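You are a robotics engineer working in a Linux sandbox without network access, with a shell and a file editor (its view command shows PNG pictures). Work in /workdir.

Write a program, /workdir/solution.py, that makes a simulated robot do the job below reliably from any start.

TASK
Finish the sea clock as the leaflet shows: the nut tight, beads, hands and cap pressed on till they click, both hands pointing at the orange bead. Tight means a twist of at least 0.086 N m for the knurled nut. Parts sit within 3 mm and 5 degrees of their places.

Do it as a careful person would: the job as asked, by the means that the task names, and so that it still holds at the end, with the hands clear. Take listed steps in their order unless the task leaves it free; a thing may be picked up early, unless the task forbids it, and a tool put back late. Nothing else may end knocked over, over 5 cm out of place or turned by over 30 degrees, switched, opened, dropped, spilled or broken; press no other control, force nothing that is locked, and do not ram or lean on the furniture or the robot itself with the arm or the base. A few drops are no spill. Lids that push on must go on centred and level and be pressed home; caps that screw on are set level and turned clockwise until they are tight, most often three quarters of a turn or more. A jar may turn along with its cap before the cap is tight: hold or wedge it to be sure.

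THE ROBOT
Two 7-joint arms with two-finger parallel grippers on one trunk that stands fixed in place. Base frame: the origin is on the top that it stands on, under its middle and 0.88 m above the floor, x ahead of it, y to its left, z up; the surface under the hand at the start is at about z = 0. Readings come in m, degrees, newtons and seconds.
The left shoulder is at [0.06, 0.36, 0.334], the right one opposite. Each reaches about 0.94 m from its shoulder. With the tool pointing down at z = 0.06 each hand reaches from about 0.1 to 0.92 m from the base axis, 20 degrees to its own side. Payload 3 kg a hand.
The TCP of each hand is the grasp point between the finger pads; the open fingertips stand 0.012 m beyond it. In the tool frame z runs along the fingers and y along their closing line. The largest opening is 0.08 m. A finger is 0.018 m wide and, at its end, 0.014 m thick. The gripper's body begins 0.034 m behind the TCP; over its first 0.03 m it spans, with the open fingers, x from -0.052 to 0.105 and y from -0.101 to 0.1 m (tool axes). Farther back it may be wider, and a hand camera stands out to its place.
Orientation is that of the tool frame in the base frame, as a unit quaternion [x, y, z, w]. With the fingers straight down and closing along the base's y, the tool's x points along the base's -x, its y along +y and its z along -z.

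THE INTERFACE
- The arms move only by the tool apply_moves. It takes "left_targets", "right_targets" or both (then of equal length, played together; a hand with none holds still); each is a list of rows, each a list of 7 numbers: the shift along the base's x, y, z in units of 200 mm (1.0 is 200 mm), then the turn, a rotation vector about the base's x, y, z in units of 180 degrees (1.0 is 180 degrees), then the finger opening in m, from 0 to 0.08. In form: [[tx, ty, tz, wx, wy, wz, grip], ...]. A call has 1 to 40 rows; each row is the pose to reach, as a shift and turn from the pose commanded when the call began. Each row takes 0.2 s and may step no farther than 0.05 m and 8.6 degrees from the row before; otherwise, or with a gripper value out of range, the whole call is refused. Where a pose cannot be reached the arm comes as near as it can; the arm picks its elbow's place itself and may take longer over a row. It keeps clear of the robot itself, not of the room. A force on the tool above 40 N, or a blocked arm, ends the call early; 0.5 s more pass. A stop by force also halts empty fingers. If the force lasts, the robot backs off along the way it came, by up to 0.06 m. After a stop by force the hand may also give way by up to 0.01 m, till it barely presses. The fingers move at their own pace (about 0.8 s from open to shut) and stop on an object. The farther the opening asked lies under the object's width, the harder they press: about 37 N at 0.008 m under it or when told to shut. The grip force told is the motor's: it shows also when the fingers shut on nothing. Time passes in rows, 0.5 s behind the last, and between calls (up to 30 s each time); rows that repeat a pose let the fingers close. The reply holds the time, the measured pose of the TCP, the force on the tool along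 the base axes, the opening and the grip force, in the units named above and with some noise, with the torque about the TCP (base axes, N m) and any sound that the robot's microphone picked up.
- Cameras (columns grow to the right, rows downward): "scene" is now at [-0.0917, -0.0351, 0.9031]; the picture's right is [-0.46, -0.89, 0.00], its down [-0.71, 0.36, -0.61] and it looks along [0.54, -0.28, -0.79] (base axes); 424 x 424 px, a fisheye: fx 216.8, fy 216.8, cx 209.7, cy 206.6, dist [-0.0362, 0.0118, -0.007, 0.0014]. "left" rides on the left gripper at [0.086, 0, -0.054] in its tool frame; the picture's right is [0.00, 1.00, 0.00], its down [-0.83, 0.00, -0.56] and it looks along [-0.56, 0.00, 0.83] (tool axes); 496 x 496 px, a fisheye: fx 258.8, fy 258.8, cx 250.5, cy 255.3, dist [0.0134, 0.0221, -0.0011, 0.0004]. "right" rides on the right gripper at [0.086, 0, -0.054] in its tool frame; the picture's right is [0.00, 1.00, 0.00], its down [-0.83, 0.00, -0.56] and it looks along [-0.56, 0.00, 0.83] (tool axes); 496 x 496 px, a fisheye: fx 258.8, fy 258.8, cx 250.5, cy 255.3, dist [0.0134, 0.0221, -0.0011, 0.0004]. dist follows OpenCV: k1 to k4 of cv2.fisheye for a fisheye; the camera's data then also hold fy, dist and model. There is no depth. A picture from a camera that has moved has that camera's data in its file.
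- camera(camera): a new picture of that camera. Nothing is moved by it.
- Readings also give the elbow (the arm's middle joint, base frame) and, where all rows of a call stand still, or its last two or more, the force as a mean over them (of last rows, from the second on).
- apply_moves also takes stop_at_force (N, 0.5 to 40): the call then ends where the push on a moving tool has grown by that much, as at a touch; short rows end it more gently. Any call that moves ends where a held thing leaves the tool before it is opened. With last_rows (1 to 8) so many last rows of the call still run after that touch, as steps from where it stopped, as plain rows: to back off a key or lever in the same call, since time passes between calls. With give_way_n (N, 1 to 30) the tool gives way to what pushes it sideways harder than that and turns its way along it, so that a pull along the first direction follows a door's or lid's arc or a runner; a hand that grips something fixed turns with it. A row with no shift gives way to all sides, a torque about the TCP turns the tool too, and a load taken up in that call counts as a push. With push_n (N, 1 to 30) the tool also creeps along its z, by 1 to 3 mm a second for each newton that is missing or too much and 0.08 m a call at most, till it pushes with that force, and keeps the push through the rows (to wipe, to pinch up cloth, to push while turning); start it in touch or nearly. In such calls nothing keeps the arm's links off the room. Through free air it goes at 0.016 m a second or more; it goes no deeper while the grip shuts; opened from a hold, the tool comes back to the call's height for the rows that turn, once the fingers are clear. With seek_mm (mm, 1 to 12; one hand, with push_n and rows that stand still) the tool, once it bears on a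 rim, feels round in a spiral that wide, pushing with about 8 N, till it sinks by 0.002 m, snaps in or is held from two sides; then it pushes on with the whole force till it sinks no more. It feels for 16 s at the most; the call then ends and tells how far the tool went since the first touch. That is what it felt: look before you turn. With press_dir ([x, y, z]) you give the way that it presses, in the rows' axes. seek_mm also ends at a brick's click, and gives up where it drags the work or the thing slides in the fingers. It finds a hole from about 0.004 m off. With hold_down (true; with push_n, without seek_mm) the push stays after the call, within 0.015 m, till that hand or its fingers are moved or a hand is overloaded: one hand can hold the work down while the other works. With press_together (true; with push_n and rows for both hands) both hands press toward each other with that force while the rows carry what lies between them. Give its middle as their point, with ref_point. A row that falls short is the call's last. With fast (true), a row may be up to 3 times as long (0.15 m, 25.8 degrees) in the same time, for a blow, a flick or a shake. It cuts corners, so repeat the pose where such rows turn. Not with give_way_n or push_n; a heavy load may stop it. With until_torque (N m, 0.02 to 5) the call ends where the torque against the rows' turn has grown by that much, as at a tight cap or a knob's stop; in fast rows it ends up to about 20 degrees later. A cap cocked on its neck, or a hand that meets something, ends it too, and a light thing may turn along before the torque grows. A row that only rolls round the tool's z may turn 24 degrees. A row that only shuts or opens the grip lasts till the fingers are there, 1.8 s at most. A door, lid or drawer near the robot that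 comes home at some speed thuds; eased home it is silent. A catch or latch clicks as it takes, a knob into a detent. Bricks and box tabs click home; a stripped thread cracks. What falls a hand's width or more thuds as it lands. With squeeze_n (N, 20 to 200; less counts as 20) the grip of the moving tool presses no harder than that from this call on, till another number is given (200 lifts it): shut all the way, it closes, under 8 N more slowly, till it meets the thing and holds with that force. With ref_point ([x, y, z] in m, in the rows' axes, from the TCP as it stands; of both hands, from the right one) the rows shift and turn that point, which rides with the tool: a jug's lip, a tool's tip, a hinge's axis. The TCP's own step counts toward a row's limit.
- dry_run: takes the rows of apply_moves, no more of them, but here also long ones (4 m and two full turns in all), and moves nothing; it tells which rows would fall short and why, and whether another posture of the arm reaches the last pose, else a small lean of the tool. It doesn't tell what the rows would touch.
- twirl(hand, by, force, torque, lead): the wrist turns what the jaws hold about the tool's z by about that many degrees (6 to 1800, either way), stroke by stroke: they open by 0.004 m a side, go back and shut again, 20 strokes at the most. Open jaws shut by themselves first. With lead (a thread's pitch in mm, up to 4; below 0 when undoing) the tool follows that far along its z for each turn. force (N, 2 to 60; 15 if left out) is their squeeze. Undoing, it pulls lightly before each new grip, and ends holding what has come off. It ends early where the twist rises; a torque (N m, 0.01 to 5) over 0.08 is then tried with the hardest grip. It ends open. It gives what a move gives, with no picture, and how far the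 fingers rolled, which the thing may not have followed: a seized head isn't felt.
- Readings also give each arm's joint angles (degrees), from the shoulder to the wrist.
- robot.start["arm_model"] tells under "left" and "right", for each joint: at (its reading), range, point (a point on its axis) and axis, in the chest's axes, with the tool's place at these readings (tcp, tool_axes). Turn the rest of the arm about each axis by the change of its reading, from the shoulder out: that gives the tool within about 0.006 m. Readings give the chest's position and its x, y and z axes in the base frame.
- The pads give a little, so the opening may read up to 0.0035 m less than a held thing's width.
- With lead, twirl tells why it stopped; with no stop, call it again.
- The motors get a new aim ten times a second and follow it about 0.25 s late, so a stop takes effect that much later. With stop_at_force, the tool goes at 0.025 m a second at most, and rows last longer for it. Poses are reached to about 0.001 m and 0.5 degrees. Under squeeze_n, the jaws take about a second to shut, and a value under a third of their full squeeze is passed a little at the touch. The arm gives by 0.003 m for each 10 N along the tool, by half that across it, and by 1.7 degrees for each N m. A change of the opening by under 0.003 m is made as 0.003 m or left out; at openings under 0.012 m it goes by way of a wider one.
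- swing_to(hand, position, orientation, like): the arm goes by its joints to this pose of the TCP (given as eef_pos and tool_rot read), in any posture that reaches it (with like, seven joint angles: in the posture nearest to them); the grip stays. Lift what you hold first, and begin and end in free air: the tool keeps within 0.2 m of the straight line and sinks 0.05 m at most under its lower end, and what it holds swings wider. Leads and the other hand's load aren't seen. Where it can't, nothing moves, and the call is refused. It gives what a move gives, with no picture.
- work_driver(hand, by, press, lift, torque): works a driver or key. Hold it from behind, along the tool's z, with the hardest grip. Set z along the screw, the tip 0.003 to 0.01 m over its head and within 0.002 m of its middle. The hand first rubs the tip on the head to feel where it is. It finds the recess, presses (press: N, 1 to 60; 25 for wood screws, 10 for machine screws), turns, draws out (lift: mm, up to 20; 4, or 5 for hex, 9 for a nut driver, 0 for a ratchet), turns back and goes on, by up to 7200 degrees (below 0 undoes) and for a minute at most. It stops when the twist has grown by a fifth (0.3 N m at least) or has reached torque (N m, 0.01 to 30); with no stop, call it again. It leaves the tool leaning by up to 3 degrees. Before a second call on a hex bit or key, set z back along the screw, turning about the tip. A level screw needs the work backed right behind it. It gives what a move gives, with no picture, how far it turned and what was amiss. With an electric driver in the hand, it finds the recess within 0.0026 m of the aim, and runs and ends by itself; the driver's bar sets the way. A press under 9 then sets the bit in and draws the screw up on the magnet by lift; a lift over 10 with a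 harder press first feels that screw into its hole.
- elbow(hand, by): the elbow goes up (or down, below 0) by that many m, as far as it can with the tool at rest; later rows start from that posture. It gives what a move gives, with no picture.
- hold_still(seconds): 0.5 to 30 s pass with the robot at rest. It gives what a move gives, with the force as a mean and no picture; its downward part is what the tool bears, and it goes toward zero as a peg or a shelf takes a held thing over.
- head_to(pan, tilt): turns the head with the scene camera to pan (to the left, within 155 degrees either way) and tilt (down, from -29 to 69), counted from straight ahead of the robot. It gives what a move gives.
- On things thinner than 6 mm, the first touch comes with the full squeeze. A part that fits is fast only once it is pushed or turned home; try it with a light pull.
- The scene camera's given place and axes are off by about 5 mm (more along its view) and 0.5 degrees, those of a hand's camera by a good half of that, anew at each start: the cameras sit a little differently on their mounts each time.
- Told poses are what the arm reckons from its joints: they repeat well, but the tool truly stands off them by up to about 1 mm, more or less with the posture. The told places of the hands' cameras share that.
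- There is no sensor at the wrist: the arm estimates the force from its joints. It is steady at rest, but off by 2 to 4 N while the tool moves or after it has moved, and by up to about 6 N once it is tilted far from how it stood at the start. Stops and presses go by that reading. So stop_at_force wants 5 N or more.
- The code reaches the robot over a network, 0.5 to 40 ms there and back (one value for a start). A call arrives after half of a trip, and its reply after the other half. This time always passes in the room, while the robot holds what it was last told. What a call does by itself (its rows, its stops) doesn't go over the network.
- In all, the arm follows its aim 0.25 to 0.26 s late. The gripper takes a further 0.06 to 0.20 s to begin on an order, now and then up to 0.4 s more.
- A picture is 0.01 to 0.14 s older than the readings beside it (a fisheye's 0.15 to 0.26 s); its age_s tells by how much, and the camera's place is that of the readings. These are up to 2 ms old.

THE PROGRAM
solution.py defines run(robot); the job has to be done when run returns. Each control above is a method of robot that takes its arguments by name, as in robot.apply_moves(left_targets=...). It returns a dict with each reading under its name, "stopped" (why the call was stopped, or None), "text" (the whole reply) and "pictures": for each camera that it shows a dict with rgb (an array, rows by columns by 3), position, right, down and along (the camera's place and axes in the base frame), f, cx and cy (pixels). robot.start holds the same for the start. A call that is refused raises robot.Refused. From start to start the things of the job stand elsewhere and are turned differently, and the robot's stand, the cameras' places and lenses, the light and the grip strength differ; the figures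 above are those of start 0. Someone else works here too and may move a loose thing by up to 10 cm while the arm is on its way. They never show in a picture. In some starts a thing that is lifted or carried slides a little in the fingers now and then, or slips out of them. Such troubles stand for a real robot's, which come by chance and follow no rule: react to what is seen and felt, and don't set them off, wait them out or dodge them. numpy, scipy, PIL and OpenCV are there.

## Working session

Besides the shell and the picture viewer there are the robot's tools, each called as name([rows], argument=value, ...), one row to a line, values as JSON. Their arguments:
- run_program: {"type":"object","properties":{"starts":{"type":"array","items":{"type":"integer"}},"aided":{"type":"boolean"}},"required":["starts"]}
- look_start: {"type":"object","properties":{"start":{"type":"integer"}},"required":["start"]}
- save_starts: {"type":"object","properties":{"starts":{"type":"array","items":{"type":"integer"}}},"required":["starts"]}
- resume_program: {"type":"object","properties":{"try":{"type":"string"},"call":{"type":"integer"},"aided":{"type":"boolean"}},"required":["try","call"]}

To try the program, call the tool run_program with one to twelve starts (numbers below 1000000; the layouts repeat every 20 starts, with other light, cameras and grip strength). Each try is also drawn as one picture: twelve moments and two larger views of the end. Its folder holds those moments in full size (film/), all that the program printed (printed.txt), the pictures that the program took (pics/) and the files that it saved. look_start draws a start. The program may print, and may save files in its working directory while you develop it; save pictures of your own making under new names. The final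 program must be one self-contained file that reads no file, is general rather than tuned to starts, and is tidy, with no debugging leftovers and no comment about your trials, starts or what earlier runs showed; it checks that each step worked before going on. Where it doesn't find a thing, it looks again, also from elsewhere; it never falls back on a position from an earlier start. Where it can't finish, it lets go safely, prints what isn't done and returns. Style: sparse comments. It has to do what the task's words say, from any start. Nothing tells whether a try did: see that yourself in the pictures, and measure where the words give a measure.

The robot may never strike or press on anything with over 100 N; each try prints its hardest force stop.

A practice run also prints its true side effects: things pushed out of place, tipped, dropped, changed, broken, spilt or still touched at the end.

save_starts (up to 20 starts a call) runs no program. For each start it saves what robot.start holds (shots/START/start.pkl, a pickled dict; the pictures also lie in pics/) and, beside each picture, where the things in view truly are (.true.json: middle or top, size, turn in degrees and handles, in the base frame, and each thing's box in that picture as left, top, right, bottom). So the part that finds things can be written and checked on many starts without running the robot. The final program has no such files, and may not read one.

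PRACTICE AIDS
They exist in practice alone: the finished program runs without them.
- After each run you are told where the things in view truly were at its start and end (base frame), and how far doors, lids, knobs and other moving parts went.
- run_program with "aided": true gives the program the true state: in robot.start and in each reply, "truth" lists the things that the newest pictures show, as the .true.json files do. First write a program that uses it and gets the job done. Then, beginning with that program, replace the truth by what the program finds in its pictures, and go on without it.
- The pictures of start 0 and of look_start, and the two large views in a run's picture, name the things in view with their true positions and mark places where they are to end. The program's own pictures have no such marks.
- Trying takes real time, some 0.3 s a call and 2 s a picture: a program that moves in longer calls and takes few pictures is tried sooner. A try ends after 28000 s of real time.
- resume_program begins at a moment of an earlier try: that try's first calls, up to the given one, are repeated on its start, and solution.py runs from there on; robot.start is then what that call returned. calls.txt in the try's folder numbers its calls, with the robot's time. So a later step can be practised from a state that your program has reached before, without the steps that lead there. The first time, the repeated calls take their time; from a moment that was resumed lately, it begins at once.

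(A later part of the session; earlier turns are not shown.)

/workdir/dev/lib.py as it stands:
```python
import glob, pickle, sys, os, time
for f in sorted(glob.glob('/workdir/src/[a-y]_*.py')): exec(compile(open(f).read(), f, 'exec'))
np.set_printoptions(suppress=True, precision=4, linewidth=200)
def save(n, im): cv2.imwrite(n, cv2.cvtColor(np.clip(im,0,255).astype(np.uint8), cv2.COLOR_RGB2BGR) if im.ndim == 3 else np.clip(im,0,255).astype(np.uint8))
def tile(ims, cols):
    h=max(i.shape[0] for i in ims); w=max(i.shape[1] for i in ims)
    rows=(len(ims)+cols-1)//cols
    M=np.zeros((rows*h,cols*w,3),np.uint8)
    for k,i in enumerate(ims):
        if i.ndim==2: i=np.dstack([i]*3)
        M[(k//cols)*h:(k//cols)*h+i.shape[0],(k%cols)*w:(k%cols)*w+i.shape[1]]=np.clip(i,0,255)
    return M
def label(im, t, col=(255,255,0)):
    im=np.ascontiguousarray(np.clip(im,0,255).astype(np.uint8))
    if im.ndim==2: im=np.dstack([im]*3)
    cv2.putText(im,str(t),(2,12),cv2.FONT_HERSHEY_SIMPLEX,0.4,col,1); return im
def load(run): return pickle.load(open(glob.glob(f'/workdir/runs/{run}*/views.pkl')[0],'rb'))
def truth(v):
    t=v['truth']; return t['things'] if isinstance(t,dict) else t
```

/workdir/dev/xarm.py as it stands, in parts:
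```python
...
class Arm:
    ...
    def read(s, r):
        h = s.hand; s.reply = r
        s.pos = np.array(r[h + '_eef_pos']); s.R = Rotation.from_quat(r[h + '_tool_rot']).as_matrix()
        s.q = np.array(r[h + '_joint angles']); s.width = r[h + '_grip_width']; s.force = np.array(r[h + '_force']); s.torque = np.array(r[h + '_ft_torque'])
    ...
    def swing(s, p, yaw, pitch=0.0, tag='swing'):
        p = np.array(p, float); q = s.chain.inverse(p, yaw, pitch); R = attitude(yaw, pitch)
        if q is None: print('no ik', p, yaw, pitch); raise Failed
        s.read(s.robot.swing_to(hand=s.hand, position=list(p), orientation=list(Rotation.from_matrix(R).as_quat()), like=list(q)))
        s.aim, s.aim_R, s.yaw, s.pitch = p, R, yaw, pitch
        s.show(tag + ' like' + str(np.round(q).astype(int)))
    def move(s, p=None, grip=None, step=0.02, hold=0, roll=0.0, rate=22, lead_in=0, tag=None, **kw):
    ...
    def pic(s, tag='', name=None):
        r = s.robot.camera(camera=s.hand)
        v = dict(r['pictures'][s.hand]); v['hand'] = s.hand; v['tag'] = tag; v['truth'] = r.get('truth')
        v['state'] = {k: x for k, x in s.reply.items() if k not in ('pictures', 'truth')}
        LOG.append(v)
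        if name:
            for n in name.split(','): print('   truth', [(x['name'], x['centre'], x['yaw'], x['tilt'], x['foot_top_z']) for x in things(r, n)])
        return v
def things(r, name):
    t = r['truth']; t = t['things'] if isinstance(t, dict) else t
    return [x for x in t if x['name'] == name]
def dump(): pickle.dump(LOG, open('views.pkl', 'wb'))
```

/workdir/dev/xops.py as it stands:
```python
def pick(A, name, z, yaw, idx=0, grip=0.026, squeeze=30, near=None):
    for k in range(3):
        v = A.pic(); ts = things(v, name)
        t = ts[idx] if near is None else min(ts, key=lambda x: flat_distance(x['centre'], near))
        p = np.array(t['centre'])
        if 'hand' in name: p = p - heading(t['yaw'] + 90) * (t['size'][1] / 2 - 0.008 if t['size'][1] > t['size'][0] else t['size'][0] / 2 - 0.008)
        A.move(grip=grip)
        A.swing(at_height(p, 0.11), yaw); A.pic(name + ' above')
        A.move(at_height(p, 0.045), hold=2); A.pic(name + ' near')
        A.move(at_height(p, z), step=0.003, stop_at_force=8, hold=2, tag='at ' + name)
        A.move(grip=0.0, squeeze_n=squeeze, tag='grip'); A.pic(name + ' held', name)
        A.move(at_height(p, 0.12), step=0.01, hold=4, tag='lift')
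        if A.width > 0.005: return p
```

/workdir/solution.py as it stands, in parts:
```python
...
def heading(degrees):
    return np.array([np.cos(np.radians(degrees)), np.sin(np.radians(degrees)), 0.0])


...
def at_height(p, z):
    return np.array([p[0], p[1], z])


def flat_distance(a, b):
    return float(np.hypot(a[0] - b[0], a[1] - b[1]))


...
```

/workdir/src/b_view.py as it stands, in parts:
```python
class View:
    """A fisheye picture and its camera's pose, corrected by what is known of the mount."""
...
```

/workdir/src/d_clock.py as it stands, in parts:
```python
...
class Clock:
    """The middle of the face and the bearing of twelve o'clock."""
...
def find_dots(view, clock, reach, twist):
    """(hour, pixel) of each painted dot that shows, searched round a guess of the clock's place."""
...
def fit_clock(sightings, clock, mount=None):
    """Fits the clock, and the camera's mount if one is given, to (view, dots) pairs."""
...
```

```bash
cd /workdir; cat >> dev/xops.py <<'EOF'
def locate(A, mount, clock):
    v = View(A.pic('clock'), mount)
    clock, _, e = fit_clock([(v, find_dots(v, clock, 0.006, 6))], clock)
    print('   clock', np.round(clock.centre * 1000, 2), round(clock.noon, 2), np.round(e, 1))
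    return clock
def brief(A, name, near):
    v = A.pic(name); ts = things(v, name)
    if ts:
        t = min(ts, key=lambda x: flat_distance(x['centre'], near)); print('    truth', t['centre'], 'yaw', t['yaw'], 'tilt', t['tilt'], t['foot_top_z'])
EOF
cat > dev/ex13.py <<'EOF'
def run(robot):
    R = Arm(robot, 'right'); R.grip = 0.032
    mount = np.r_[np.array([-0.5086, 0.1446, 2.063]) / 1000, np.radians([-0.0473, -0.4326, 0.272])]
    clock = Clock([0.2885, -0.0108, 0.0357], -1)
    try:
        for name, near, hour, off in (('orange hour bead', (0.342, 0.276), 0, 0), ('white hour bead', (0.273, 0.249), 3, 0.001), ('white hour bead', (0.241, 0.165), 6, 0.002)):
            print('=====', name, off)
            R.swing([0.3, 0.12, 0.14], 30)
            pick(R, name, 0.024, 30, near=near)
            R.swing(at_height(clock.centre, 0.12), 30); R.move(hold=2)
            clock = locate(R, mount, clock)
            pin = clock.at(hour, PIN_RADIUS) + off * heading(120)
            R.move(at_height(pin, 0.11)); R.move(at_height(pin, 0.063), step=0.01, hold=2, tag='over'); brief(R, name, pin)
            for z in np.arange(0.058, 0.040, -0.0012):
                R.move(at_height(pin, z), step=0.0006, tag='z%.4f' % z)
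                if R.force[2] > 30: break
            brief(R, name, pin)
            R.move(at_height(pin, R.pos[2]), step=0.002, tag='ease')
            R.move(grip=0.026, tag='open'); R.move(at_height(pin, 0.12), hold=2); brief(R, name, pin)
    finally:
        dump()
EOF
mk(){ cat src/[a-d]_*.py dev/xarm.py dev/xops.py dev/$1.py > solution.py; }; mk ex13; tail -1 runs/017_start13/calls.txt
```

```text
162 224.5 s camera
```

resume_program(try="017_start13", call=162, aided=true)

```text
start 13: the program ran to its end; ended at 347 s after 114 calls; force stops 1, the hardest at 40 N; side effects: none; picture: runs/018_start13/film.png
truly, at the start (base frame, m): clock face middle [0.289, -0.01, 0.041], turned -90.0 degrees; washer middle [0.353, 0.125, 0.019], turned -90.0 degrees; knurled nut middle [0.297, 0.125, 0.014], turned -90.0 degrees; short hand middle [0.293, -0.134, 0.014], turned -134.0 degrees; long hand middle [0.29, -0.25, 0.014], turned 102.0 degrees; spindle cap middle [0.201, -0.279, 0.015], turned -37.0 degrees; orange hour bead middle [0.342, 0.276, 0.015], turned -77.0 degrees; white hour bead middle [0.373, 0.208, 0.015], turned 89.0 degrees; white hour bead middle [0.273, 0.249, 0.015], turned 11.0 degrees; white hour bead middle [0.241, 0.165, 0.015], turned 35.0 degrees; resin stirrer head middle [0.396, 0.45, 0.299], slid to 0.0 (shut 0.0, open 0.11); resin stirrer plug middle [0.673, 0.35, 0.24], turned -90.0 degrees; paint shaker rubber cup middle [0.453, 0.23, 0.082], slid to -0.0 (shut 0.0, open 0.004); resin stirrer paddle middle [0.348, 0.45, 0.184], turned to 0.0 degrees (shut 0.0, open 360.0); paint shaker plug middle [0.673, 0.15, 0.24], turned -90.0 degrees; paint shaker middle [0.453, 0.23, 0.035], turned -90.0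 degrees
truly, at the end (base frame, m): clock face middle [0.288, -0.008, 0.041], turned -95.0 degrees; washer middle [0.289, -0.008, 0.037], turned -95.0 degrees; short hand middle [0.293, -0.133, 0.014], turned -134.0 degrees; long hand middle [0.29, -0.249, 0.014], turned 102.0 degrees; orange hour bead middle [0.354, -0.014, 0.041], turned -81.0 degrees; white hour bead middle [0.282, -0.074, 0.041], turned 8.0 degrees; white hour bead middle [0.222, -0.002, 0.042], turned 45.0 degrees; clock making board middle [0.285, -0.009, 0.011], turned -90.0 degrees; sea clock leaflet middle [0.513, -0.065, 0.133], turned -91.0 degrees; paint shaker rubber cup middle [0.453, 0.23, 0.082], slid to -0.0 (shut 0.0, open 0.004); paint shaker middle [0.453, 0.23, 0.035], turned -90.0 degrees; resin stirrer head middle [0.396, 0.45, 0.299], slid to 0.0 (shut 0.0, open 0.11); resin bench first stack first drawer middle [0.119, 0.326, -0.134], slid to 0.0 (shut 0.0, open 0.38); paint shaker cord middle [0.627, 0.167, 0.062]; resin stirrer power switch middle [0.399, 0.398, 0.035], turned to -0.0 degrees (shut 0.0, open 40.0); resin stirrer paddle middle [0.348, 0.45, 0.184], turned to 0.0 degrees (shut 0.0, open 360.0)
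truly, parts that move: resin stirrer head slides from 0 (shut) to 110 (open) mm: 0 at the start, 0 to 0 on the way, 0 at the end; paint shaker rubber cup slides from 0 (shut) to 4 (open) mm: -0 at the start, -0 to -0 on the way, -0 at the end; resin stirrer paddle turns from 0 (shut) to 360 (open) degrees: 0 at the start, 0 to 0 on the way, 0 at the end; resin stirrer power switch turns from 0 (shut) to 40 (open) degrees: -0 at the start, -0 to -0 on the way, -0 at the end; resin bench first stack first drawer slides from 0 (shut) to 380 (open) mm: 0 at the start, 0 to 0 on the way, 0 at the end; ultraviolet lamp tray slides from 0 (shut) to 130 (open) mm: 0 at the start, 0 to 0 on the way, 0 at the end
-0.3  0.5] [ 0.  -0.1 -0.1] q [ 63  13   2 156  -3  11  38] F [-1.1, 0.4, 1.3] Tz 0.26 w 0.0139 
z0.0532 r t 333.5 [0.2224, -0.0021, 0.0546] aim- [-0.2 -0.6  1.4] [-0.1 -0.1 -0.1] q [ 63  13   2 156  -3  11  38] F [-1.3, -1.2, 4.2] Tz 0.28 w 0.0139 
z0.0520 r t 334.4 [0.2223, -0.0021, 0.0543] aim- [-0.3 -0.6  2.3] [-0.2 -0.1 -0.1] q [ 63  13   2 156  -3  11  38] F [-1.5, -4.0, 7.9] Tz 0.26 w 0.0139 
z0.0508 r t 335.3 [0.2224, -0.0019, 0.0541] aim- [-0.2 -0.4  3.3] [-0.2 -0.1 -0.1] q [ 63  13   2 156  -3  11  38] F [-1.4, -5.8, 11.7] Tz 0.27 w 0.0139 
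z0.0496 r t 336.2 [0.2225, -0.0018, 0.0539] aim- [-0.1 -0.3  4.3] [-0.1 -0.1 -0.1] q [ 63  13   2 156  -3  11  38] F [-2.1, -3.1, 12.6] Tz 0.26 w 0.0139 
z0.0484 r t 337.1 [0.2225, -0.0017, 0.0539] aim- [-0.1 -0.2  5.5] [-0.1 -0.1 -0.1] q [ 63  13   2 156  -3  11  38] F [-2.8, -4.4, 16.3] Tz 0.27 w 0.0139 
z0.0472 r t 338.1 [0.2233, -0.0017, 0.0533] aim- [ 0.7 -0.2  6.1] [ 0.1 -0.2 -0.1] q [ 63  14   2 156  -3  10  38] F [-1.5, -5.1, 18.3] Tz 0.27 w 0.0143 
z0.0460 r t 339.0 [0.2234, -0.0015, 0.0531] aim- [0.8 0.  7.1] [ 0.1 -0.3 -0.1] q [ 63  14   2 156  -4  10  38] F [-0.1, -6.2, 20.9] Tz 0.28 w 0.0139 
z0.0448 r t 339.9 [0.2236, -0.0014, 0.0529] aim- [1.  0.1 8.1] [ 0.1 -0.3 -0.1] q [ 63  14   2 156  -4  10  38] F [-0.4, -7.0, 23.5] Tz 0.27 w 0.0139 
z0.0436 r t 340.8 [0.2236, -0.0012, 0.0528] aim- [1.  0.3 9.2] [ 0.1 -0.3 -0.1] q [ 63  14   2 156  -4  10  38] F [-0.8, -8.0, 26.3] Tz 0.25 w 0.0139 
z0.0424 r t 341.7 [0.2237, -0.0009, 0.0521] aim- [1.1 0.6 9.7] [ 0.2 -0.4  0. ] q [ 63  14   2 156  -4  10  38] F [-1.2, -5.9, 28.5] Tz 0.27 w 0.0139 
z0.0412 r t 342.6 [0.2241, -0.0012, 0.0471] aim- [1.5 0.3 5.9] [-0.1 -0.1  0. ] q [ 63  15   2 156  -4  10  38] F [0.0, -6.0, 20.5] Tz 0.24 w 0.0139 
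z0.0400 r t 343.5 [0.2239, -0.0012, 0.0472] aim- [1.3 0.3 7.2] [0. 0. 0.] q [ 63  15   2 156  -3  10  38] F [-0.9, 0.6, 2.9] Tz 0.17 w 0.0139 ['stopped in row 2 (right hand): the force on the tool passed its limit at 40 N (the readings are from after the stop); the commanded pose is now the measured one']
    truth [0.224, -0.001, 0.044] yaw 44.0 tilt 20 [0.035, 0.053]
ease r t 344.2 [0.2236, -0.0012, 0.0473] aim- [1.  0.3 0.1] [ 0.  -0.1 -0.1] q [ 63  15   2 156  -3  10  38] F [1.9, 0.5, 2.2] Tz 0.19 w 0.0139 
open r t 345.1 [0.2228, -0.0012, 0.0473] aim- [0.2 0.3 0.1] [ 0.  -0.1 -0.1] q [ 63  15   2 156  -3  10  38] F [-0.2, 0.9, 1.4] Tz 0.17 w 0.0258 
    truth [0.222, -0.002, 0.042] yaw 45.0 tilt 0 [0.036, 0.048]
```

```bash
cd /workdir; cat runs/018_start13/printed.txt | sed 's/ q \[[^]]*\]//; s/\] \[[^]]*\] F/] F/' | cut -c1-220
```

```text
===== orange hour bead 0
swing like[ 63  15   0 130   0  34  33] r t 232.3 [0.3, 0.1199, 0.1407] aim- [ 0.  -0.1  0.7] F [-1.0, -0.1, 0.0] Tz -0.03 w 0.032 
swing like[66 41  0 92  0 47 36] r t 235.0 [0.3421, 0.2762, 0.1099] aim- [ 0.1  0.2 -0.1] F [-0.3, -0.3, 1.3] Tz 0.04 w 0.0258 
at orange hour bead r t 239.1 [0.3419, 0.2757, 0.0242] aim- [-0.1 -0.3  0.2] F [-0.8, -0.2, 1.3] Tz 0.19 w 0.0258 
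grip r t 240.0 [0.3419, 0.2757, 0.0242] aim- [-0.1 -0.3  0.2] F [-0.7, 0.2, 1.5] Tz 0.17 w 0.0136 
   truth [('orange hour bead', [0.342, 0.276, 0.015], -77.0, 0, [0.009, 0.021])]
lift r t 243.3 [0.3417, 0.2762, 0.1199] aim- [-0.3  0.2 -0.1] F [-1.2, 0.8, -0.1] Tz -0.03 w 0.0136 
swing like[ 57   3   0 153   0  24  27] r t 245.8 [0.2882, -0.0109, 0.1197] aim- [-0.3 -0.1 -0.3] F [-0.8, 0.4, 2.1] Tz 0.27 w 0.0136 
   clock [288.87  -9.92  35.7 ] -5.18 [0.3 0.4 0.1 0.2 0.6 0.1 0. ]
over r t 250.1 [0.3545, -0.0157, 0.0628] aim- [-0.1  0.2 -0.2] F [0.4, 0.3, 1.9] Tz 0.38 w 0.0136 
    truth [0.355, -0.015, 0.053] yaw -80.0 tilt 0 [0.047, 0.059]
z0.0580 r t 252.5 [0.3541, -0.0161, 0.0584] aim- [-0.5 -0.2  0.4] F [0.0, 0.1, 1.1] Tz 0.4 w 0.0136 
z0.0568 r t 253.4 [0.3545, -0.016, 0.0569] aim- [-0.1 -0.1  0.1] F [-0.1, 0.4, 1.5] Tz 0.42 w 0.0136 
z0.0556 r t 254.3 [0.3541, -0.0156, 0.0559] aim- [-0.5  0.3  0.3] F [-0.2, 1.2, 2.0] Tz 0.46 w 0.0136 
z0.0544 r t 255.2 [0.354, -0.0154, 0.0557] aim- [-0.6  0.5  1.3] F [-0.4, 0.7, 4.2] Tz 0.45 w 0.0136 
z0.0532 r t 256.1 [0.3542, -0.0155, 0.0536] aim- [-0.4  0.4  0.4] F [-0.3, 0.4, 1.3] Tz 0.38 w 0.0136 
z0.0520 r t 257.0 [0.3543, -0.0154, 0.0524] aim- [-0.3  0.5  0.4] F [-0.4, 0.3, 2.7] Tz 0.35 w 0.0136 
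z0.0508 r t 257.9 [0.3543, -0.0153, 0.0524] aim- [-0.3  0.6  1.6] F [-0.7, -0.2, 4.6] Tz 0.37 w 0.0136 
z0.0496 r t 258.8 [0.3544, -0.0153, 0.0523] aim- [-0.2  0.6  2.7] F [-1.8, 0.9, 9.2] Tz 0.35 w 0.0136 
z0.0484 r t 259.7 [0.3544, -0.0153, 0.0522] aim- [-0.2  0.6  3.8] F [-2.3, -0.1, 11.6] Tz 0.34 w 0.0136 
z0.0472 r t 260.6 [0.3544, -0.0153, 0.0521] aim- [-0.2  0.6  4.9] F [-3.1, -0.8, 14.3] Tz 0.35 w 0.0136 
z0.0460 r t 261.5 [0.3542, -0.0153, 0.0513] aim- [-0.4  0.6  5.3] F [-3.4, -0.8, 15.0] Tz 0.36 w 0.0136 ['heard: snap']
z0.0448 r t 262.4 [0.3542, -0.0152, 0.0512] aim- [-0.4  0.7  6.4] F [-3.6, -3.8, 17.8] Tz 0.34 w 0.0136 
z0.0436 r t 263.4 [0.3544, -0.0152, 0.0511] aim- [-0.2  0.7  7.5] F [-4.2, -2.0, 19.6] Tz 0.35 w 0.0136 
z0.0424 r t 264.3 [0.3545, -0.015, 0.0508] aim- [-0.1  0.9  8.4] F [-4.9, -3.0, 22.7] Tz 0.33 w 0.0136 
z0.0412 r t 265.2 [0.3549, -0.015, 0.0499] aim- [0.3 0.9 8.7] F [-5.5, -3.2, 24.8] Tz 0.33 w 0.0136 
z0.0400 r t 266.1 [0.3551, -0.0149, 0.0494] aim- [0.5 1.  9.4] F [-5.9, -3.7, 27.0] Tz 0.36 w 0.0136 
    truth [0.355, -0.015, 0.041] yaw -81.0 tilt 1 [0.035, 0.047]
ease r t 267.6 [0.3547, -0.0157, 0.0496] aim- [0.1 0.2 0.2] F [1.3, 2.0, 2.0] Tz 0.26 w 0.0136 
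open r t 268.5 [0.3546, -0.0158, 0.0495] aim- [-0.   0.1  0.1] F [-0.6, 0.1, 1.5] Tz 0.29 w 0.0258 
    truth [0.355, -0.015, 0.041] yaw -81.0 tilt 0 [0.035, 0.047]
===== white hour bead 0.001
swing like[ 63  15   0 130   0  34  33] r t 272.1 [0.3003, 0.1197, 0.1401] aim- [ 0.3 -0.3  0.1] F [0.2, 0.2, 1.7] Tz 0.08 w 0.0258 
swing like[ 71  33   0 106   0  41  41] r t 275.0 [0.2727, 0.2493, 0.1101] aim- [-0.3  0.3  0.1] F [-0.6, -0.4, 1.5] Tz 0.35 w 0.0258 
at white hour bead r t 279.1 [0.2727, 0.2492, 0.0238] aim- [-0.3  0.2 -0.2] F [-1.7, 0.1, 1.4] Tz 0.17 w 0.0258 
grip r t 280.0 [0.2728, 0.2492, 0.0238] aim- [-0.2  0.2 -0.2] F [-1.5, 0.2, 1.6] Tz 0.17 w 0.0136 
   truth [('white hour bead', [0.373, 0.208, 0.015], 89.0, 0, [0.009, 0.021]), ('white hour bead', [0.273, 0.249, 0.015], 11.0, 0, [0.009, 0.021]), ('white hour bead', [0.241, 0.165, 0.015], 35.0, 0, [0.009, 0.021])]
lift r t 283.3 [0.2727, 0.2494, 0.1198] aim- [-0.3  0.4 -0.2] F [-0.4, 0.8, 0.1] Tz -0.03 w 0.0136 
swing like[ 57   3   0 153   0  24  27] r t 285.3 [0.2886, -0.0101, 0.1201] aim- [-0.3 -0.2  0.1] F [-0.7, 1.2, 1.0] Tz 0.24 w 0.0136 
   clock [289.16 -10.27  35.7 ] -5.44 [0.2 0.3 0.2 0.2 0.4 0.3 0.1]
over r t 289.7 [0.2819, -0.0749, 0.0628] aim- [-0.5  0.2 -0.2] F [-1.0, 0.2, 1.0] Tz 0.13 w 0.0136 
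    truth [0.283, -0.075, 0.053] yaw 8.0 tilt 0 [0.047, 0.059]
z0.0580 r t 292.0 [0.2823, -0.0749, 0.0586] aim- [-0.1  0.2  0.6] F [-0.8, 0.0, 1.3] Tz 0.17 w 0.0136 
z0.0568 r t 292.9 [0.2822, -0.0749, 0.0575] aim- [-0.2  0.2  0.7] F [-0.7, 0.6, 1.3] Tz 0.17 w 0.0136 
z0.0556 r t 293.9 [0.2822, -0.075, 0.0556] aim- [-0.2  0.1 -0. ] F [-0.9, 0.6, 1.4] Tz 0.2 w 0.0136 
z0.0544 r t 294.8 [0.2823, -0.0751, 0.0554] aim- [-0.1  0.   1. ] F [-1.1, -0.3, 4.0] Tz 0.18 w 0.0136 
z0.0532 r t 295.7 [0.2824, -0.0752, 0.0552] aim- [-0.  -0.1  2. ] F [-1.5, -1.0, 7.2] Tz 0.19 w 0.0136 
z0.0520 r t 296.6 [0.2825, -0.0752, 0.0551] aim- [ 0.1 -0.1  3.1] F [-2.5, -1.4, 10.5] Tz 0.17 w 0.0136 
z0.0508 r t 297.5 [0.2821, -0.0756, 0.0509] aim- [-0.3 -0.5  0.1] F [-1.4, -0.2, 1.5] Tz 0.24 w 0.0136 ['heard: snap']
z0.0496 r t 298.4 [0.2821, -0.0755, 0.0508] aim- [-0.3 -0.4  1.2] F [-1.1, -2.8, 4.1] Tz 0.24 w 0.0136 
z0.0484 r t 299.3 [0.2821, -0.0756, 0.0507] aim- [-0.3 -0.5  2.3] F [-2.1, -1.3, 6.3] Tz 0.23 w 0.0136 
z0.0472 r t 300.2 [0.2821, -0.0755, 0.0506] aim- [-0.3 -0.4  3.4] F [-3.0, -1.8, 9.8] Tz 0.25 w 0.0136 
z0.0460 r t 301.1 [0.2822, -0.0755, 0.0505] aim- [-0.2 -0.4  4.5] F [-3.3, -2.6, 12.1] Tz 0.25 w 0.0136 
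z0.0448 r t 302.0 [0.2823, -0.0755, 0.0504] aim- [-0.1 -0.4  5.6] F [-4.0, -3.0, 15.6] Tz 0.24 w 0.0136 
z0.0436 r t 302.9 [0.2826, -0.0753, 0.0504] aim- [ 0.2 -0.2  6.8] F [-5.2, -5.0, 21.2] Tz 0.26 w 0.0136 
z0.0424 r t 303.8 [0.2827, -0.0752, 0.05] aim- [ 0.3 -0.1  7.6] F [-5.3, -5.2, 23.3] Tz 0.23 w 0.0136 
z0.0412 r t 304.8 [0.2829, -0.0749, 0.0495] aim- [0.5 0.2 8.3] F [-5.6, -5.9, 26.2] Tz 0.24 w 0.0136 
z0.0400 r t 305.7 [0.2829, -0.0748, 0.0494] aim- [0.5 0.3 9.4] F [-3.1, -6.2, 26.6] Tz 0.24 w 0.0136 
    truth [0.283, -0.075, 0.041] yaw 8.0 tilt 1 [0.035, 0.047]
ease r t 307.2 [0.2826, -0.0748, 0.0494] aim- [0.2 0.3 0. ] F [2.1, 0.6, 1.0] Tz 0.25 w 0.0136 
open r t 308.1 [0.2826, -0.0748, 0.0494] aim- [0.2 0.3 0. ] F [-0.4, 0.9, 1.2] Tz 0.23 w 0.0258 
    truth [0.283, -0.075, 0.041] yaw 8.0 tilt 0 [0.035, 0.047]
===== white hour bead 0.002
swing like[ 63  15   0 130   0  34  33] r t 311.6 [0.3, 0.1201, 0.1398] aim- [ 0.   0.1 -0.2] F [-0.4, 0.4, 0.7] Tz 0.15 w 0.0258 
swing like[ 71  22   0 126   0  32  41] r t 313.3 [0.2404, 0.1652, 0.11] aim- [-0.6  0.2  0. ] F [0.0, 0.0, 1.4] Tz 0.08 w 0.0258 
at white hour bead r t 317.3 [0.2415, 0.1652, 0.0247] aim- [0.5 0.2 0.7] F [-1.1, 1.0, 2.5] Tz 0.11 w 0.0258 
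grip r t 318.4 [0.2413, 0.1652, 0.0235] aim- [ 0.3  0.2 -0.5] F [-1.1, 1.2, 2.5] Tz 0.1 w 0.0139 
   truth [('white hour bead', [0.373, 0.208, 0.015], 89.0, 0, [0.009, 0.021]), ('white hour bead', [0.242, 0.166, 0.015], 35.0, 0, [0.009, 0.021])]
lift r t 321.7 [0.2408, 0.1649, 0.1199] aim- [-0.2 -0.1 -0.1] F [-1.0, 0.8, 0.6] Tz 0.06 w 0.0139 
swing like[ 57   3   0 153   0  24  27] r t 323.2 [0.2892, -0.0104, 0.1199] aim- [ 0.  -0.1 -0.1] F [-1.4, -0.1, 1.2] Tz 0.08 w 0.0139 
   clock [289.25  -9.6   35.7 ] -5.51 [0.2 0.3 0.1 0.2 0.4 0.3 0.1]
over r t 327.6 [0.2226, -0.0016, 0.0628] aim- [ 0.  -0.1 -0.2] F [-0.4, 0.7, 1.1] Tz 0.34 w 0.0139 
    truth [0.223, -0.001, 0.054] yaw 35.0 tilt 0 [0.048, 0.06]
z0.0580 r t 329.9 [0.2224, -0.0017, 0.0583] aim- [-0.2 -0.2  0.3] F [-0.4, 0.8, 1.8] Tz 0.37 w 0.0139 
z0.0568 r t 330.8 [0.2226, -0.0016, 0.0567] aim- [ 0.  -0.1 -0.1] F [-0.6, 0.6, 1.2] Tz 0.33 w 0.0139 
z0.0556 r t 331.7 [0.2226, -0.0014, 0.0558] aim- [0.  0.1 0.2] F [-0.5, 0.7, 1.6] Tz 0.31 w 0.0139 
z0.0544 r t 332.6 [0.2225, -0.0018, 0.0549] aim- [-0.1 -0.3  0.5] F [-1.1, 0.4, 1.3] Tz 0.26 w 0.0139 
z0.0532 r t 333.5 [0.2224, -0.0021, 0.0546] aim- [-0.2 -0.6  1.4] F [-1.3, -1.2, 4.2] Tz 0.28 w 0.0139 
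z0.0520 r t 334.4 [0.2223, -0.0021, 0.0543] aim- [-0.3 -0.6  2.3] F [-1.5, -4.0, 7.9] Tz 0.26 w 0.0139 
z0.0508 r t 335.3 [0.2224, -0.0019, 0.0541] aim- [-0.2 -0.4  3.3] F [-1.4, -5.8, 11.7] Tz 0.27 w 0.0139 
z0.0496 r t 336.2 [0.2225, -0.0018, 0.0539] aim- [-0.1 -0.3  4.3] F [-2.1, -3.1, 12.6] Tz 0.26 w 0.0139 
z0.0484 r t 337.1 [0.2225, -0.0017, 0.0539] aim- [-0.1 -0.2  5.5] F [-2.8, -4.4, 16.3] Tz 0.27 w 0.0139 
z0.0472 r t 338.1 [0.2233, -0.0017, 0.0533] aim- [ 0.7 -0.2  6.1] F [-1.5, -5.1, 18.3] Tz 0.27 w 0.0143 
z0.0460 r t 339.0 [0.2234, -0.0015, 0.0531] aim- [0.8 0.  7.1] F [-0.1, -6.2, 20.9] Tz 0.28 w 0.0139 
z0.0448 r t 339.9 [0.2236, -0.0014, 0.0529] aim- [1.  0.1 8.1] F [-0.4, -7.0, 23.5] Tz 0.27 w 0.0139 
z0.0436 r t 340.8 [0.2236, -0.0012, 0.0528] aim- [1.  0.3 9.2] F [-0.8, -8.0, 26.3] Tz 0.25 w 0.0139 
z0.0424 r t 341.7 [0.2237, -0.0009, 0.0521] aim- [1.1 0.6 9.7] F [-1.2, -5.9, 28.5] Tz 0.27 w 0.0139 
z0.0412 r t 342.6 [0.2241, -0.0012, 0.0471] aim- [1.5 0.3 5.9] F [0.0, -6.0, 20.5] Tz 0.24 w 0.0139 
z0.0400 r t 343.5 [0.2239, -0.0012, 0.0472] aim- [1.3 0.3 7.2] F [-0.9, 0.6, 2.9] Tz 0.17 w 0.0139 ['stopped in row 2 (right hand): the force on the tool passed its limit at 40 N (the readings are from after the stop); t
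    truth [0.224, -0.001, 0.044] yaw 44.0 tilt 20 [0.035, 0.053]
ease r t 344.2 [0.2236, -0.0012, 0.0473] aim- [1.  0.3 0.1] F [1.9, 0.5, 2.2] Tz 0.19 w 0.0139 
open r t 345.1 [0.2228, -0.0012, 0.0473] aim- [0.2 0.3 0.1] F [-0.2, 0.9, 1.4] Tz 0.17 w 0.0258 
    truth [0.222, -0.002, 0.042] yaw 45.0 tilt 0 [0.036, 0.048]
```

```bash
cd /workdir; python3 - <<'EOF'
exec(open('dev/lib.py').read())
for v in load('018')[:8]:
    print(v['tag'],v['state']['t'],[(x['name'],x['centre'],x['yaw']) for x in truth(v) if x['name'] in('clock face','knurled nut','clock making board')])
for v in load('017')[-3:]:
    print(v['tag'],v['state']['t'],[(x['name'],x['centre'],x['yaw']) for x in truth(v) if x['name'] in('clock face','knurled nut','clock making board')])
EOF
sed -n 158,166p runs/018_start13/calls.txt; sed -n 158,166p runs/017_start13/calls.txt
```

```text
 232.3 [('clock face', [0.289, -0.009, 0.041], -95.0), ('knurled nut', [0.3, 0.118, 0.014], -65.0), ('clock making board', [0.285, -0.01, 0.011], -90.0)]
orange hour bead above 235.0 [('clock face', [0.289, -0.009, 0.041], -95.0), ('knurled nut', [0.3, 0.118, 0.014], -65.0), ('clock making board', [0.285, -0.01, 0.011], -90.0)]
orange hour bead near 236.8 [('clock face', [0.289, -0.009, 0.041], -95.0), ('knurled nut', [0.3, 0.118, 0.014], -65.0), ('clock making board', [0.285, -0.01, 0.011], -90.0)]
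orange hour bead held 240.0 [('clock face', [0.289, -0.009, 0.041], -95.0), ('clock making board', [0.285, -0.01, 0.011], -90.0)]
clock 246.9 [('clock face', [0.289, -0.009, 0.041], -95.0), ('knurled nut', [0.3, 0.118, 0.014], -65.0), ('clock making board', [0.285, -0.01, 0.011], -90.0)]
orange hour bead 250.1 [('clock face', [0.289, -0.009, 0.041], -95.0), ('knurled nut', [0.3, 0.118, 0.014], -65.0), ('clock making board', [0.285, -0.01, 0.011], -90.0)]
orange hour bead 266.1 [('clock face', [0.289, -0.009, 0.041], -95.0), ('knurled nut', [0.3, 0.118, 0.014], -65.0), ('clock making board', [0.285, -0.01, 0.011], -90.0)]
orange hour bead 270.2 [('clock face', [0.289, -0.01, 0.041], -95.0), ('knurled nut', [0.3, 0.118, 0.014], -65.0), ('clock making board', [0.285, -0.01, 0.011], -90.0)]
nut turning 216.8 [('clock face', [0.289, -0.01, 0.041], -90.0), ('knurled nut', [0.289, -0.01, 0.042], 147.0), ('clock making board', [0.285, -0.01, 0.011], -90.0)]
nut turning 222.7 [('clock face', [0.288, -0.01, 0.041], -91.0), ('knurled nut', [0.288, -0.01, 0.042], 146.0), ('clock making board', [0.285, -0.01, 0.011], -90.0)]
nut on 224.4 [('clock face', [0.288, -0.01, 0.041], -91.0), ('knurled nut', [0.288, -0.01, 0.042], 146.0), ('clock making board', [0.285, -0.01, 0.011], -90.0)]
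158 226.2 s apply_moves
159 226.9 s apply_moves
160 226.9 s camera
161 228.7 s apply_moves
162 228.7 s camera
163 232.3 s swing_to
164 232.3 s camera
165 233.2 s apply_moves
166 235.0 s swing_to
158 222.0 s apply_moves
159 222.7 s apply_moves
160 222.7 s camera
161 224.4 s apply_moves
162 224.5 s camera
```

```bash
cd /workdir && ls && ls src dev runs && cat src/a_head.py src/b_view.py src/c_chain.py src/d_clock.py
```

```text
dev
pics
runs
shots
solution.py
src
start0
dev:
ba1.py
base.py
ex1.py
ex10.py
ex11.py
ex12.py
ex13.py
ex2.py
ex3.py
ex4.py
ex5.py
ex6.py
ex7.py
ex8.py
ex9.py
fix0_left.npy
fix0_right.npy
kin.py
lib.py
mont.py
vis.py
xarm.py
xops.py

runs:
002_start1
003_start0
004_start0
005_start0
006_start2
007_start0
008_start0
009_start0
010_start0
011_start0
012_start0
013_start0
014_start0
015_start13
016_start13
017_start13
018_start13

src:
a_head.py
b_view.py
c_chain.py
d_clock.py
"""Finishes the sea clock: washer, nut, four hour beads, both hands and the cap."""
import cv2
import numpy as np
from scipy import ndimage
from scipy.optimize import least_squares
from scipy.spatial.transform import Rotation

UP = np.array([0.0, 0.0, 1.0])
DOWN = np.diag([-1.0, 1.0, -1.0])


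class Failed(Exception):
    """A step cannot be finished."""


def turn(axis, degrees):
    return cv2.Rodrigues(np.asarray(axis, float) * np.radians(degrees))[0]


def rotvec(R):
    return Rotation.from_matrix(R).as_rotvec(degrees=True)


def attitude(yaw, pitch=0.0):
    """Fingers down; at yaw 0 the camera is on the robot's side, and pitch raises it."""
    return turn(UP, yaw) @ turn([0, 1, 0], pitch) @ DOWN


def heading(degrees):
    return np.array([np.cos(np.radians(degrees)), np.sin(np.radians(degrees)), 0.0])


def bearing(v):
    return float(np.degrees(np.arctan2(v[1], v[0])))


def wrap(degrees, period=360.0):
    return (degrees + period / 2) % period - period / 2


def at_height(p, z):
    return np.array([p[0], p[1], z])


def flat_distance(a, b):
    return float(np.hypot(a[0] - b[0], a[1] - b[1]))


class View:
    """A fisheye picture and its camera's pose, corrected by what is known of the mount."""

    def __init__(self, picture, mount):
        self.rgb = np.asarray(picture['rgb'], np.float32)
        U, _, Vt = np.linalg.svd(np.column_stack([picture['right'], picture['down'], picture['along']]))
        self.told_R, self.told_eye = U @ Vt, np.array(picture['position'], float)
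        self.f = np.array([picture['f'], picture['fy']])
        self.centre = np.array([picture['cx'], picture['cy']])
        self.dist = np.array(picture['dist'])
        self.correct(mount)

    def correct(self, mount):
        self.eye = self.told_eye + self.told_R @ mount[:3]
        self.R = self.told_R @ cv2.Rodrigues(np.array(mount[3:]))[0]

    def bend(self, t):
        k, s = self.dist, t * t
        return t * (1 + s * (k[0] + s * (k[1] + s * (k[2] + s * k[3]))))

    def project(self, points):
        q = (np.asarray(points) - self.eye) @ self.R
        r = np.hypot(q[..., 0], q[..., 1]) + 1e-12
        return q[..., :2] * (self.bend(np.arctan2(r, q[..., 2])) / r)[..., None] * self.f + self.centre

    def ray(self, pixels):
        m = (np.asarray(pixels, float) - self.centre) / self.f
        d = np.linalg.norm(m, axis=-1) + 1e-12
        t = d.copy()
        for _ in range(12):
            t += d - self.bend(t)
        return np.concatenate([m * (np.sin(t) / d)[..., None], np.cos(t)[..., None]], -1) @ self.R.T

    def on_plane(self, pixels, z):
        d = self.ray(pixels)
        return self.eye + d * ((z - self.eye[2]) / d[..., 2])[..., None]

    def sample(self, points, image=None):
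        px = self.project(points).astype(np.float32)
        px = px.reshape(-1, px.shape[-2], 2)
        out = cv2.remap(self.rgb if image is None else image, px, None, cv2.INTER_LINEAR)
        return out.reshape(np.shape(points)[:-1] + out.shape[2:])


def grid(centre, half_x, half_y, step):
    """Points of a level patch; rows run along x and columns along y."""
    x, y = (np.arange(-round(h / step), round(h / step) + 1) * step for h in (half_x, half_y))
    return np.stack(np.broadcast_arrays(centre[0] + x[:, None], centre[1] + y[None, :], centre[2]), -1)


class Chain:
    """Kinematics of one arm, from the robot's own arm model."""

    def __init__(self, start, hand):
        model, chest = start['arm_model'][hand], np.array(start['chest position'])
        self.at = np.array(model['at'])
        self.low, self.high = np.array(model['range']).T
        self.points = np.array(model['point']) + chest
        self.axes = np.array([a / np.linalg.norm(a) for a in np.array(model['axis'])])
        self.tcp = np.array(model['tcp']) + chest
        self.tool = np.array(model['tool_axes']).T
        self.shoulder = self.points[0]
        self.sense = np.sign(self.axes[0][2])

    def forward(self, q):
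        R, t, points, axes = np.eye(3), np.zeros(3), [], []
        for p, a, d in zip(self.points, self.axes, q - self.at):
            points.append(R @ p + t)
            axes.append(R @ a)
            Q = turn(a, d)
            t, R = t + R @ (p - Q @ p), R @ Q
        return R @ self.tcp + t, R @ self.tool, np.array(points), np.array(axes)

    def inverse(self, p, yaw, pitch=0.0):
        """Joint angles with the elbow up and the wrist wound as the yaw says, or None."""
        R = attitude(yaw, pitch)
        out = p - 0.21 * R[:, 2] - self.shoulder
        swing, far = bearing(out), np.hypot(out[0], out[1])
        q = np.array([self.sense * swing, 150 * far - 58, 0, 195 - 130 * far, 0, 45, self.sense * (swing - yaw)])
        rest, keep = q.copy(), np.diag([0.004, 0, 0.02, 0, 0.006, 0, 0])
        for step in range(40):
            tcp, tool, points, axes = self.forward(q)
            miss = np.r_[p - tcp, 0.3 * cv2.Rodrigues(R @ tool.T)[0].ravel()]
            if step > 8 and np.abs(miss).max() < 2e-4:
                return q
            J = np.vstack([np.cross(axes, tcp - points).T, 0.3 * axes.T])
            pull = keep @ keep * (step < 8)
            dq = np.linalg.solve(J.T @ J + pull + 1e-4 * np.eye(7), J.T @ miss - pull @ np.radians(q - rest))
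            q = np.clip(q + np.clip(np.degrees(dq), -20, 20), self.low + 1.5, self.high - 1.5)
        return None


FACE_Z, FACE_RADIUS, DOT_RADIUS, PIN_RADIUS = 0.0353, 0.081, 0.0645, 0.066
DOT_HOURS = (1, 2, 4, 5, 7, 8, 10, 11)


class Clock:
    """The middle of the face and the bearing of twelve o'clock."""

    def __init__(self, centre, noon):
        self.centre, self.noon = np.array(centre, float), noon

    def at(self, hour, radius):
        return self.centre + radius * heading(self.noon - 30 * hour)


def coolness(rgb):
    return (rgb[..., 1] + rgb[..., 2] - 2 * rgb[..., 0]) / (rgb.sum(-1) + 30)


def spot_clock(view):
    """The rough place of the clock, by its sea and its strip of sand."""
    step = 0.003
    points = grid([0.27, view.eye[1], FACE_Z], 0.24, 0.6, step)
    sea = np.clip((coolness(view.sample(points)) - 0.05) / 0.25, 0, 1).astype(np.float32)
    near = grid([0, 0, 0], 0.096, 0.096, step)
    r = np.linalg.norm(near, axis=-1)
    best = (0.0, None)
    for noon in range(0, 360, 10):
        water = (r < FACE_RADIUS - 0.003) & (near @ heading(noon) > -0.043)
        dry = ~water & (r < 0.096)
        score = cv2.matchTemplate(sea, (water / water.sum() - dry / dry.sum()).astype(np.float32), cv2.TM_CCORR)
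        i, j = np.unravel_index(score.argmax(), score.shape)
        if score[i, j] > best[0]:
            best = (score[i, j], Clock(points[i + len(near) // 2, j + len(near) // 2], noon))
    return best[1] if best[0] > 0.5 else None


def find_dots(view, clock, reach, twist):
    """(hour, pixel) of each painted dot that shows, searched round a guess of the clock's place."""
    step = 0.0004
    points = grid(clock.centre, 0.075 + reach, 0.075 + reach, step)
    red = np.sqrt(view.sample(points)[..., 0] + 10)
    core, fine = cv2.GaussianBlur(red, (0, 0), 2.0), cv2.GaussianBlur(red, (0, 0), 1.2)
    ring = np.zeros((21, 21), np.uint8)
    cv2.circle(ring, (10, 10), 9, 1)
    rise = np.clip(core - cv2.dilate(core, ring), 0, 1.5)
    wide, n, mid = cv2.GaussianBlur(rise, (0, 0), 2.0), round(reach / step), len(points) // 2
    best = (-1.0, None)
    for noon in clock.noon + np.arange(-twist, twist + 0.1, 0.5):
        cells = np.array([mid + np.round(DOT_RADIUS / step * heading(noon - 30 * h)[:2]) for h in DOT_HOURS], int)
        score = sum(wide[i - n:i + n + 1, j - n:j + n + 1] for i, j in cells)
        if score.max() > best[0]:
            best = (score.max(), cells + np.unravel_index(score.argmax(), score.shape) - n)
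    dots = []
    offsets = np.stack(np.mgrid[-11:12, -11:12], -1)
    distance = np.linalg.norm(offsets, axis=-1)
    for hour, (i, j) in zip(DOT_HOURS, best[1]):
        local = rise[i - 6:i + 7, j - 6:j + 7]
        if local.max() < 0.3:
            continue
        i, j = np.array([i, j]) + np.unravel_index(local.argmax(), local.shape) - 6
        patch = fine[i - 11:i + 12, j - 11:j + 12] ** 2
        floor = np.median(patch[distance > 8.5])
        weight = np.clip((patch - floor) / (patch[11, 11] - floor) - 0.35, 0, 0.4) * (distance < 8.5)
        shift = (weight[..., None] * offsets).sum((0, 1)) / weight.sum()
        dots.append((hour, view.project(points[i, j] + np.r_[shift * step, 0])))
    return dots


def fit_clock(sightings, clock, mount=None):
    """Fits the clock, and the camera's mount if one is given, to (view, dots) pairs."""
    def unpack(x):
        return Clock([x[0], x[1], x[3] if mount is not None else clock.centre[2]], np.degrees(x[2]))

    def misses(x):
        out = []
        for view, dots in sightings:
            if mount is not None:
                view.correct(x[4:])
            places = np.array([unpack(x).at(hour, DOT_RADIUS) for hour, _ in dots])
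            out.append((view.project(places) - [pixel for _, pixel in dots]).ravel() / 0.3)
        if mount is not None:
            out.append(np.r_[(x[3] - FACE_Z) / 0.001, x[4:7] / 0.005, x[7:] / 0.008])
        return np.concatenate(out)

    x = np.r_[clock.centre[:2], np.radians(clock.noon)]
    if mount is not None:
        x = np.r_[x, clock.centre[2], mount]
    for loss in ('soft_l1', 'cauchy'):
        x = least_squares(misses, x, loss=loss, f_scale=1.5, x_scale=0.001).x
    count = sum(len(dots) for _, dots in sightings)
    pixels = 0.3 * np.linalg.norm(misses(x)[:2 * count].reshape(-1, 2), axis=1)
    return unpack(x), x[4:], pixels
```

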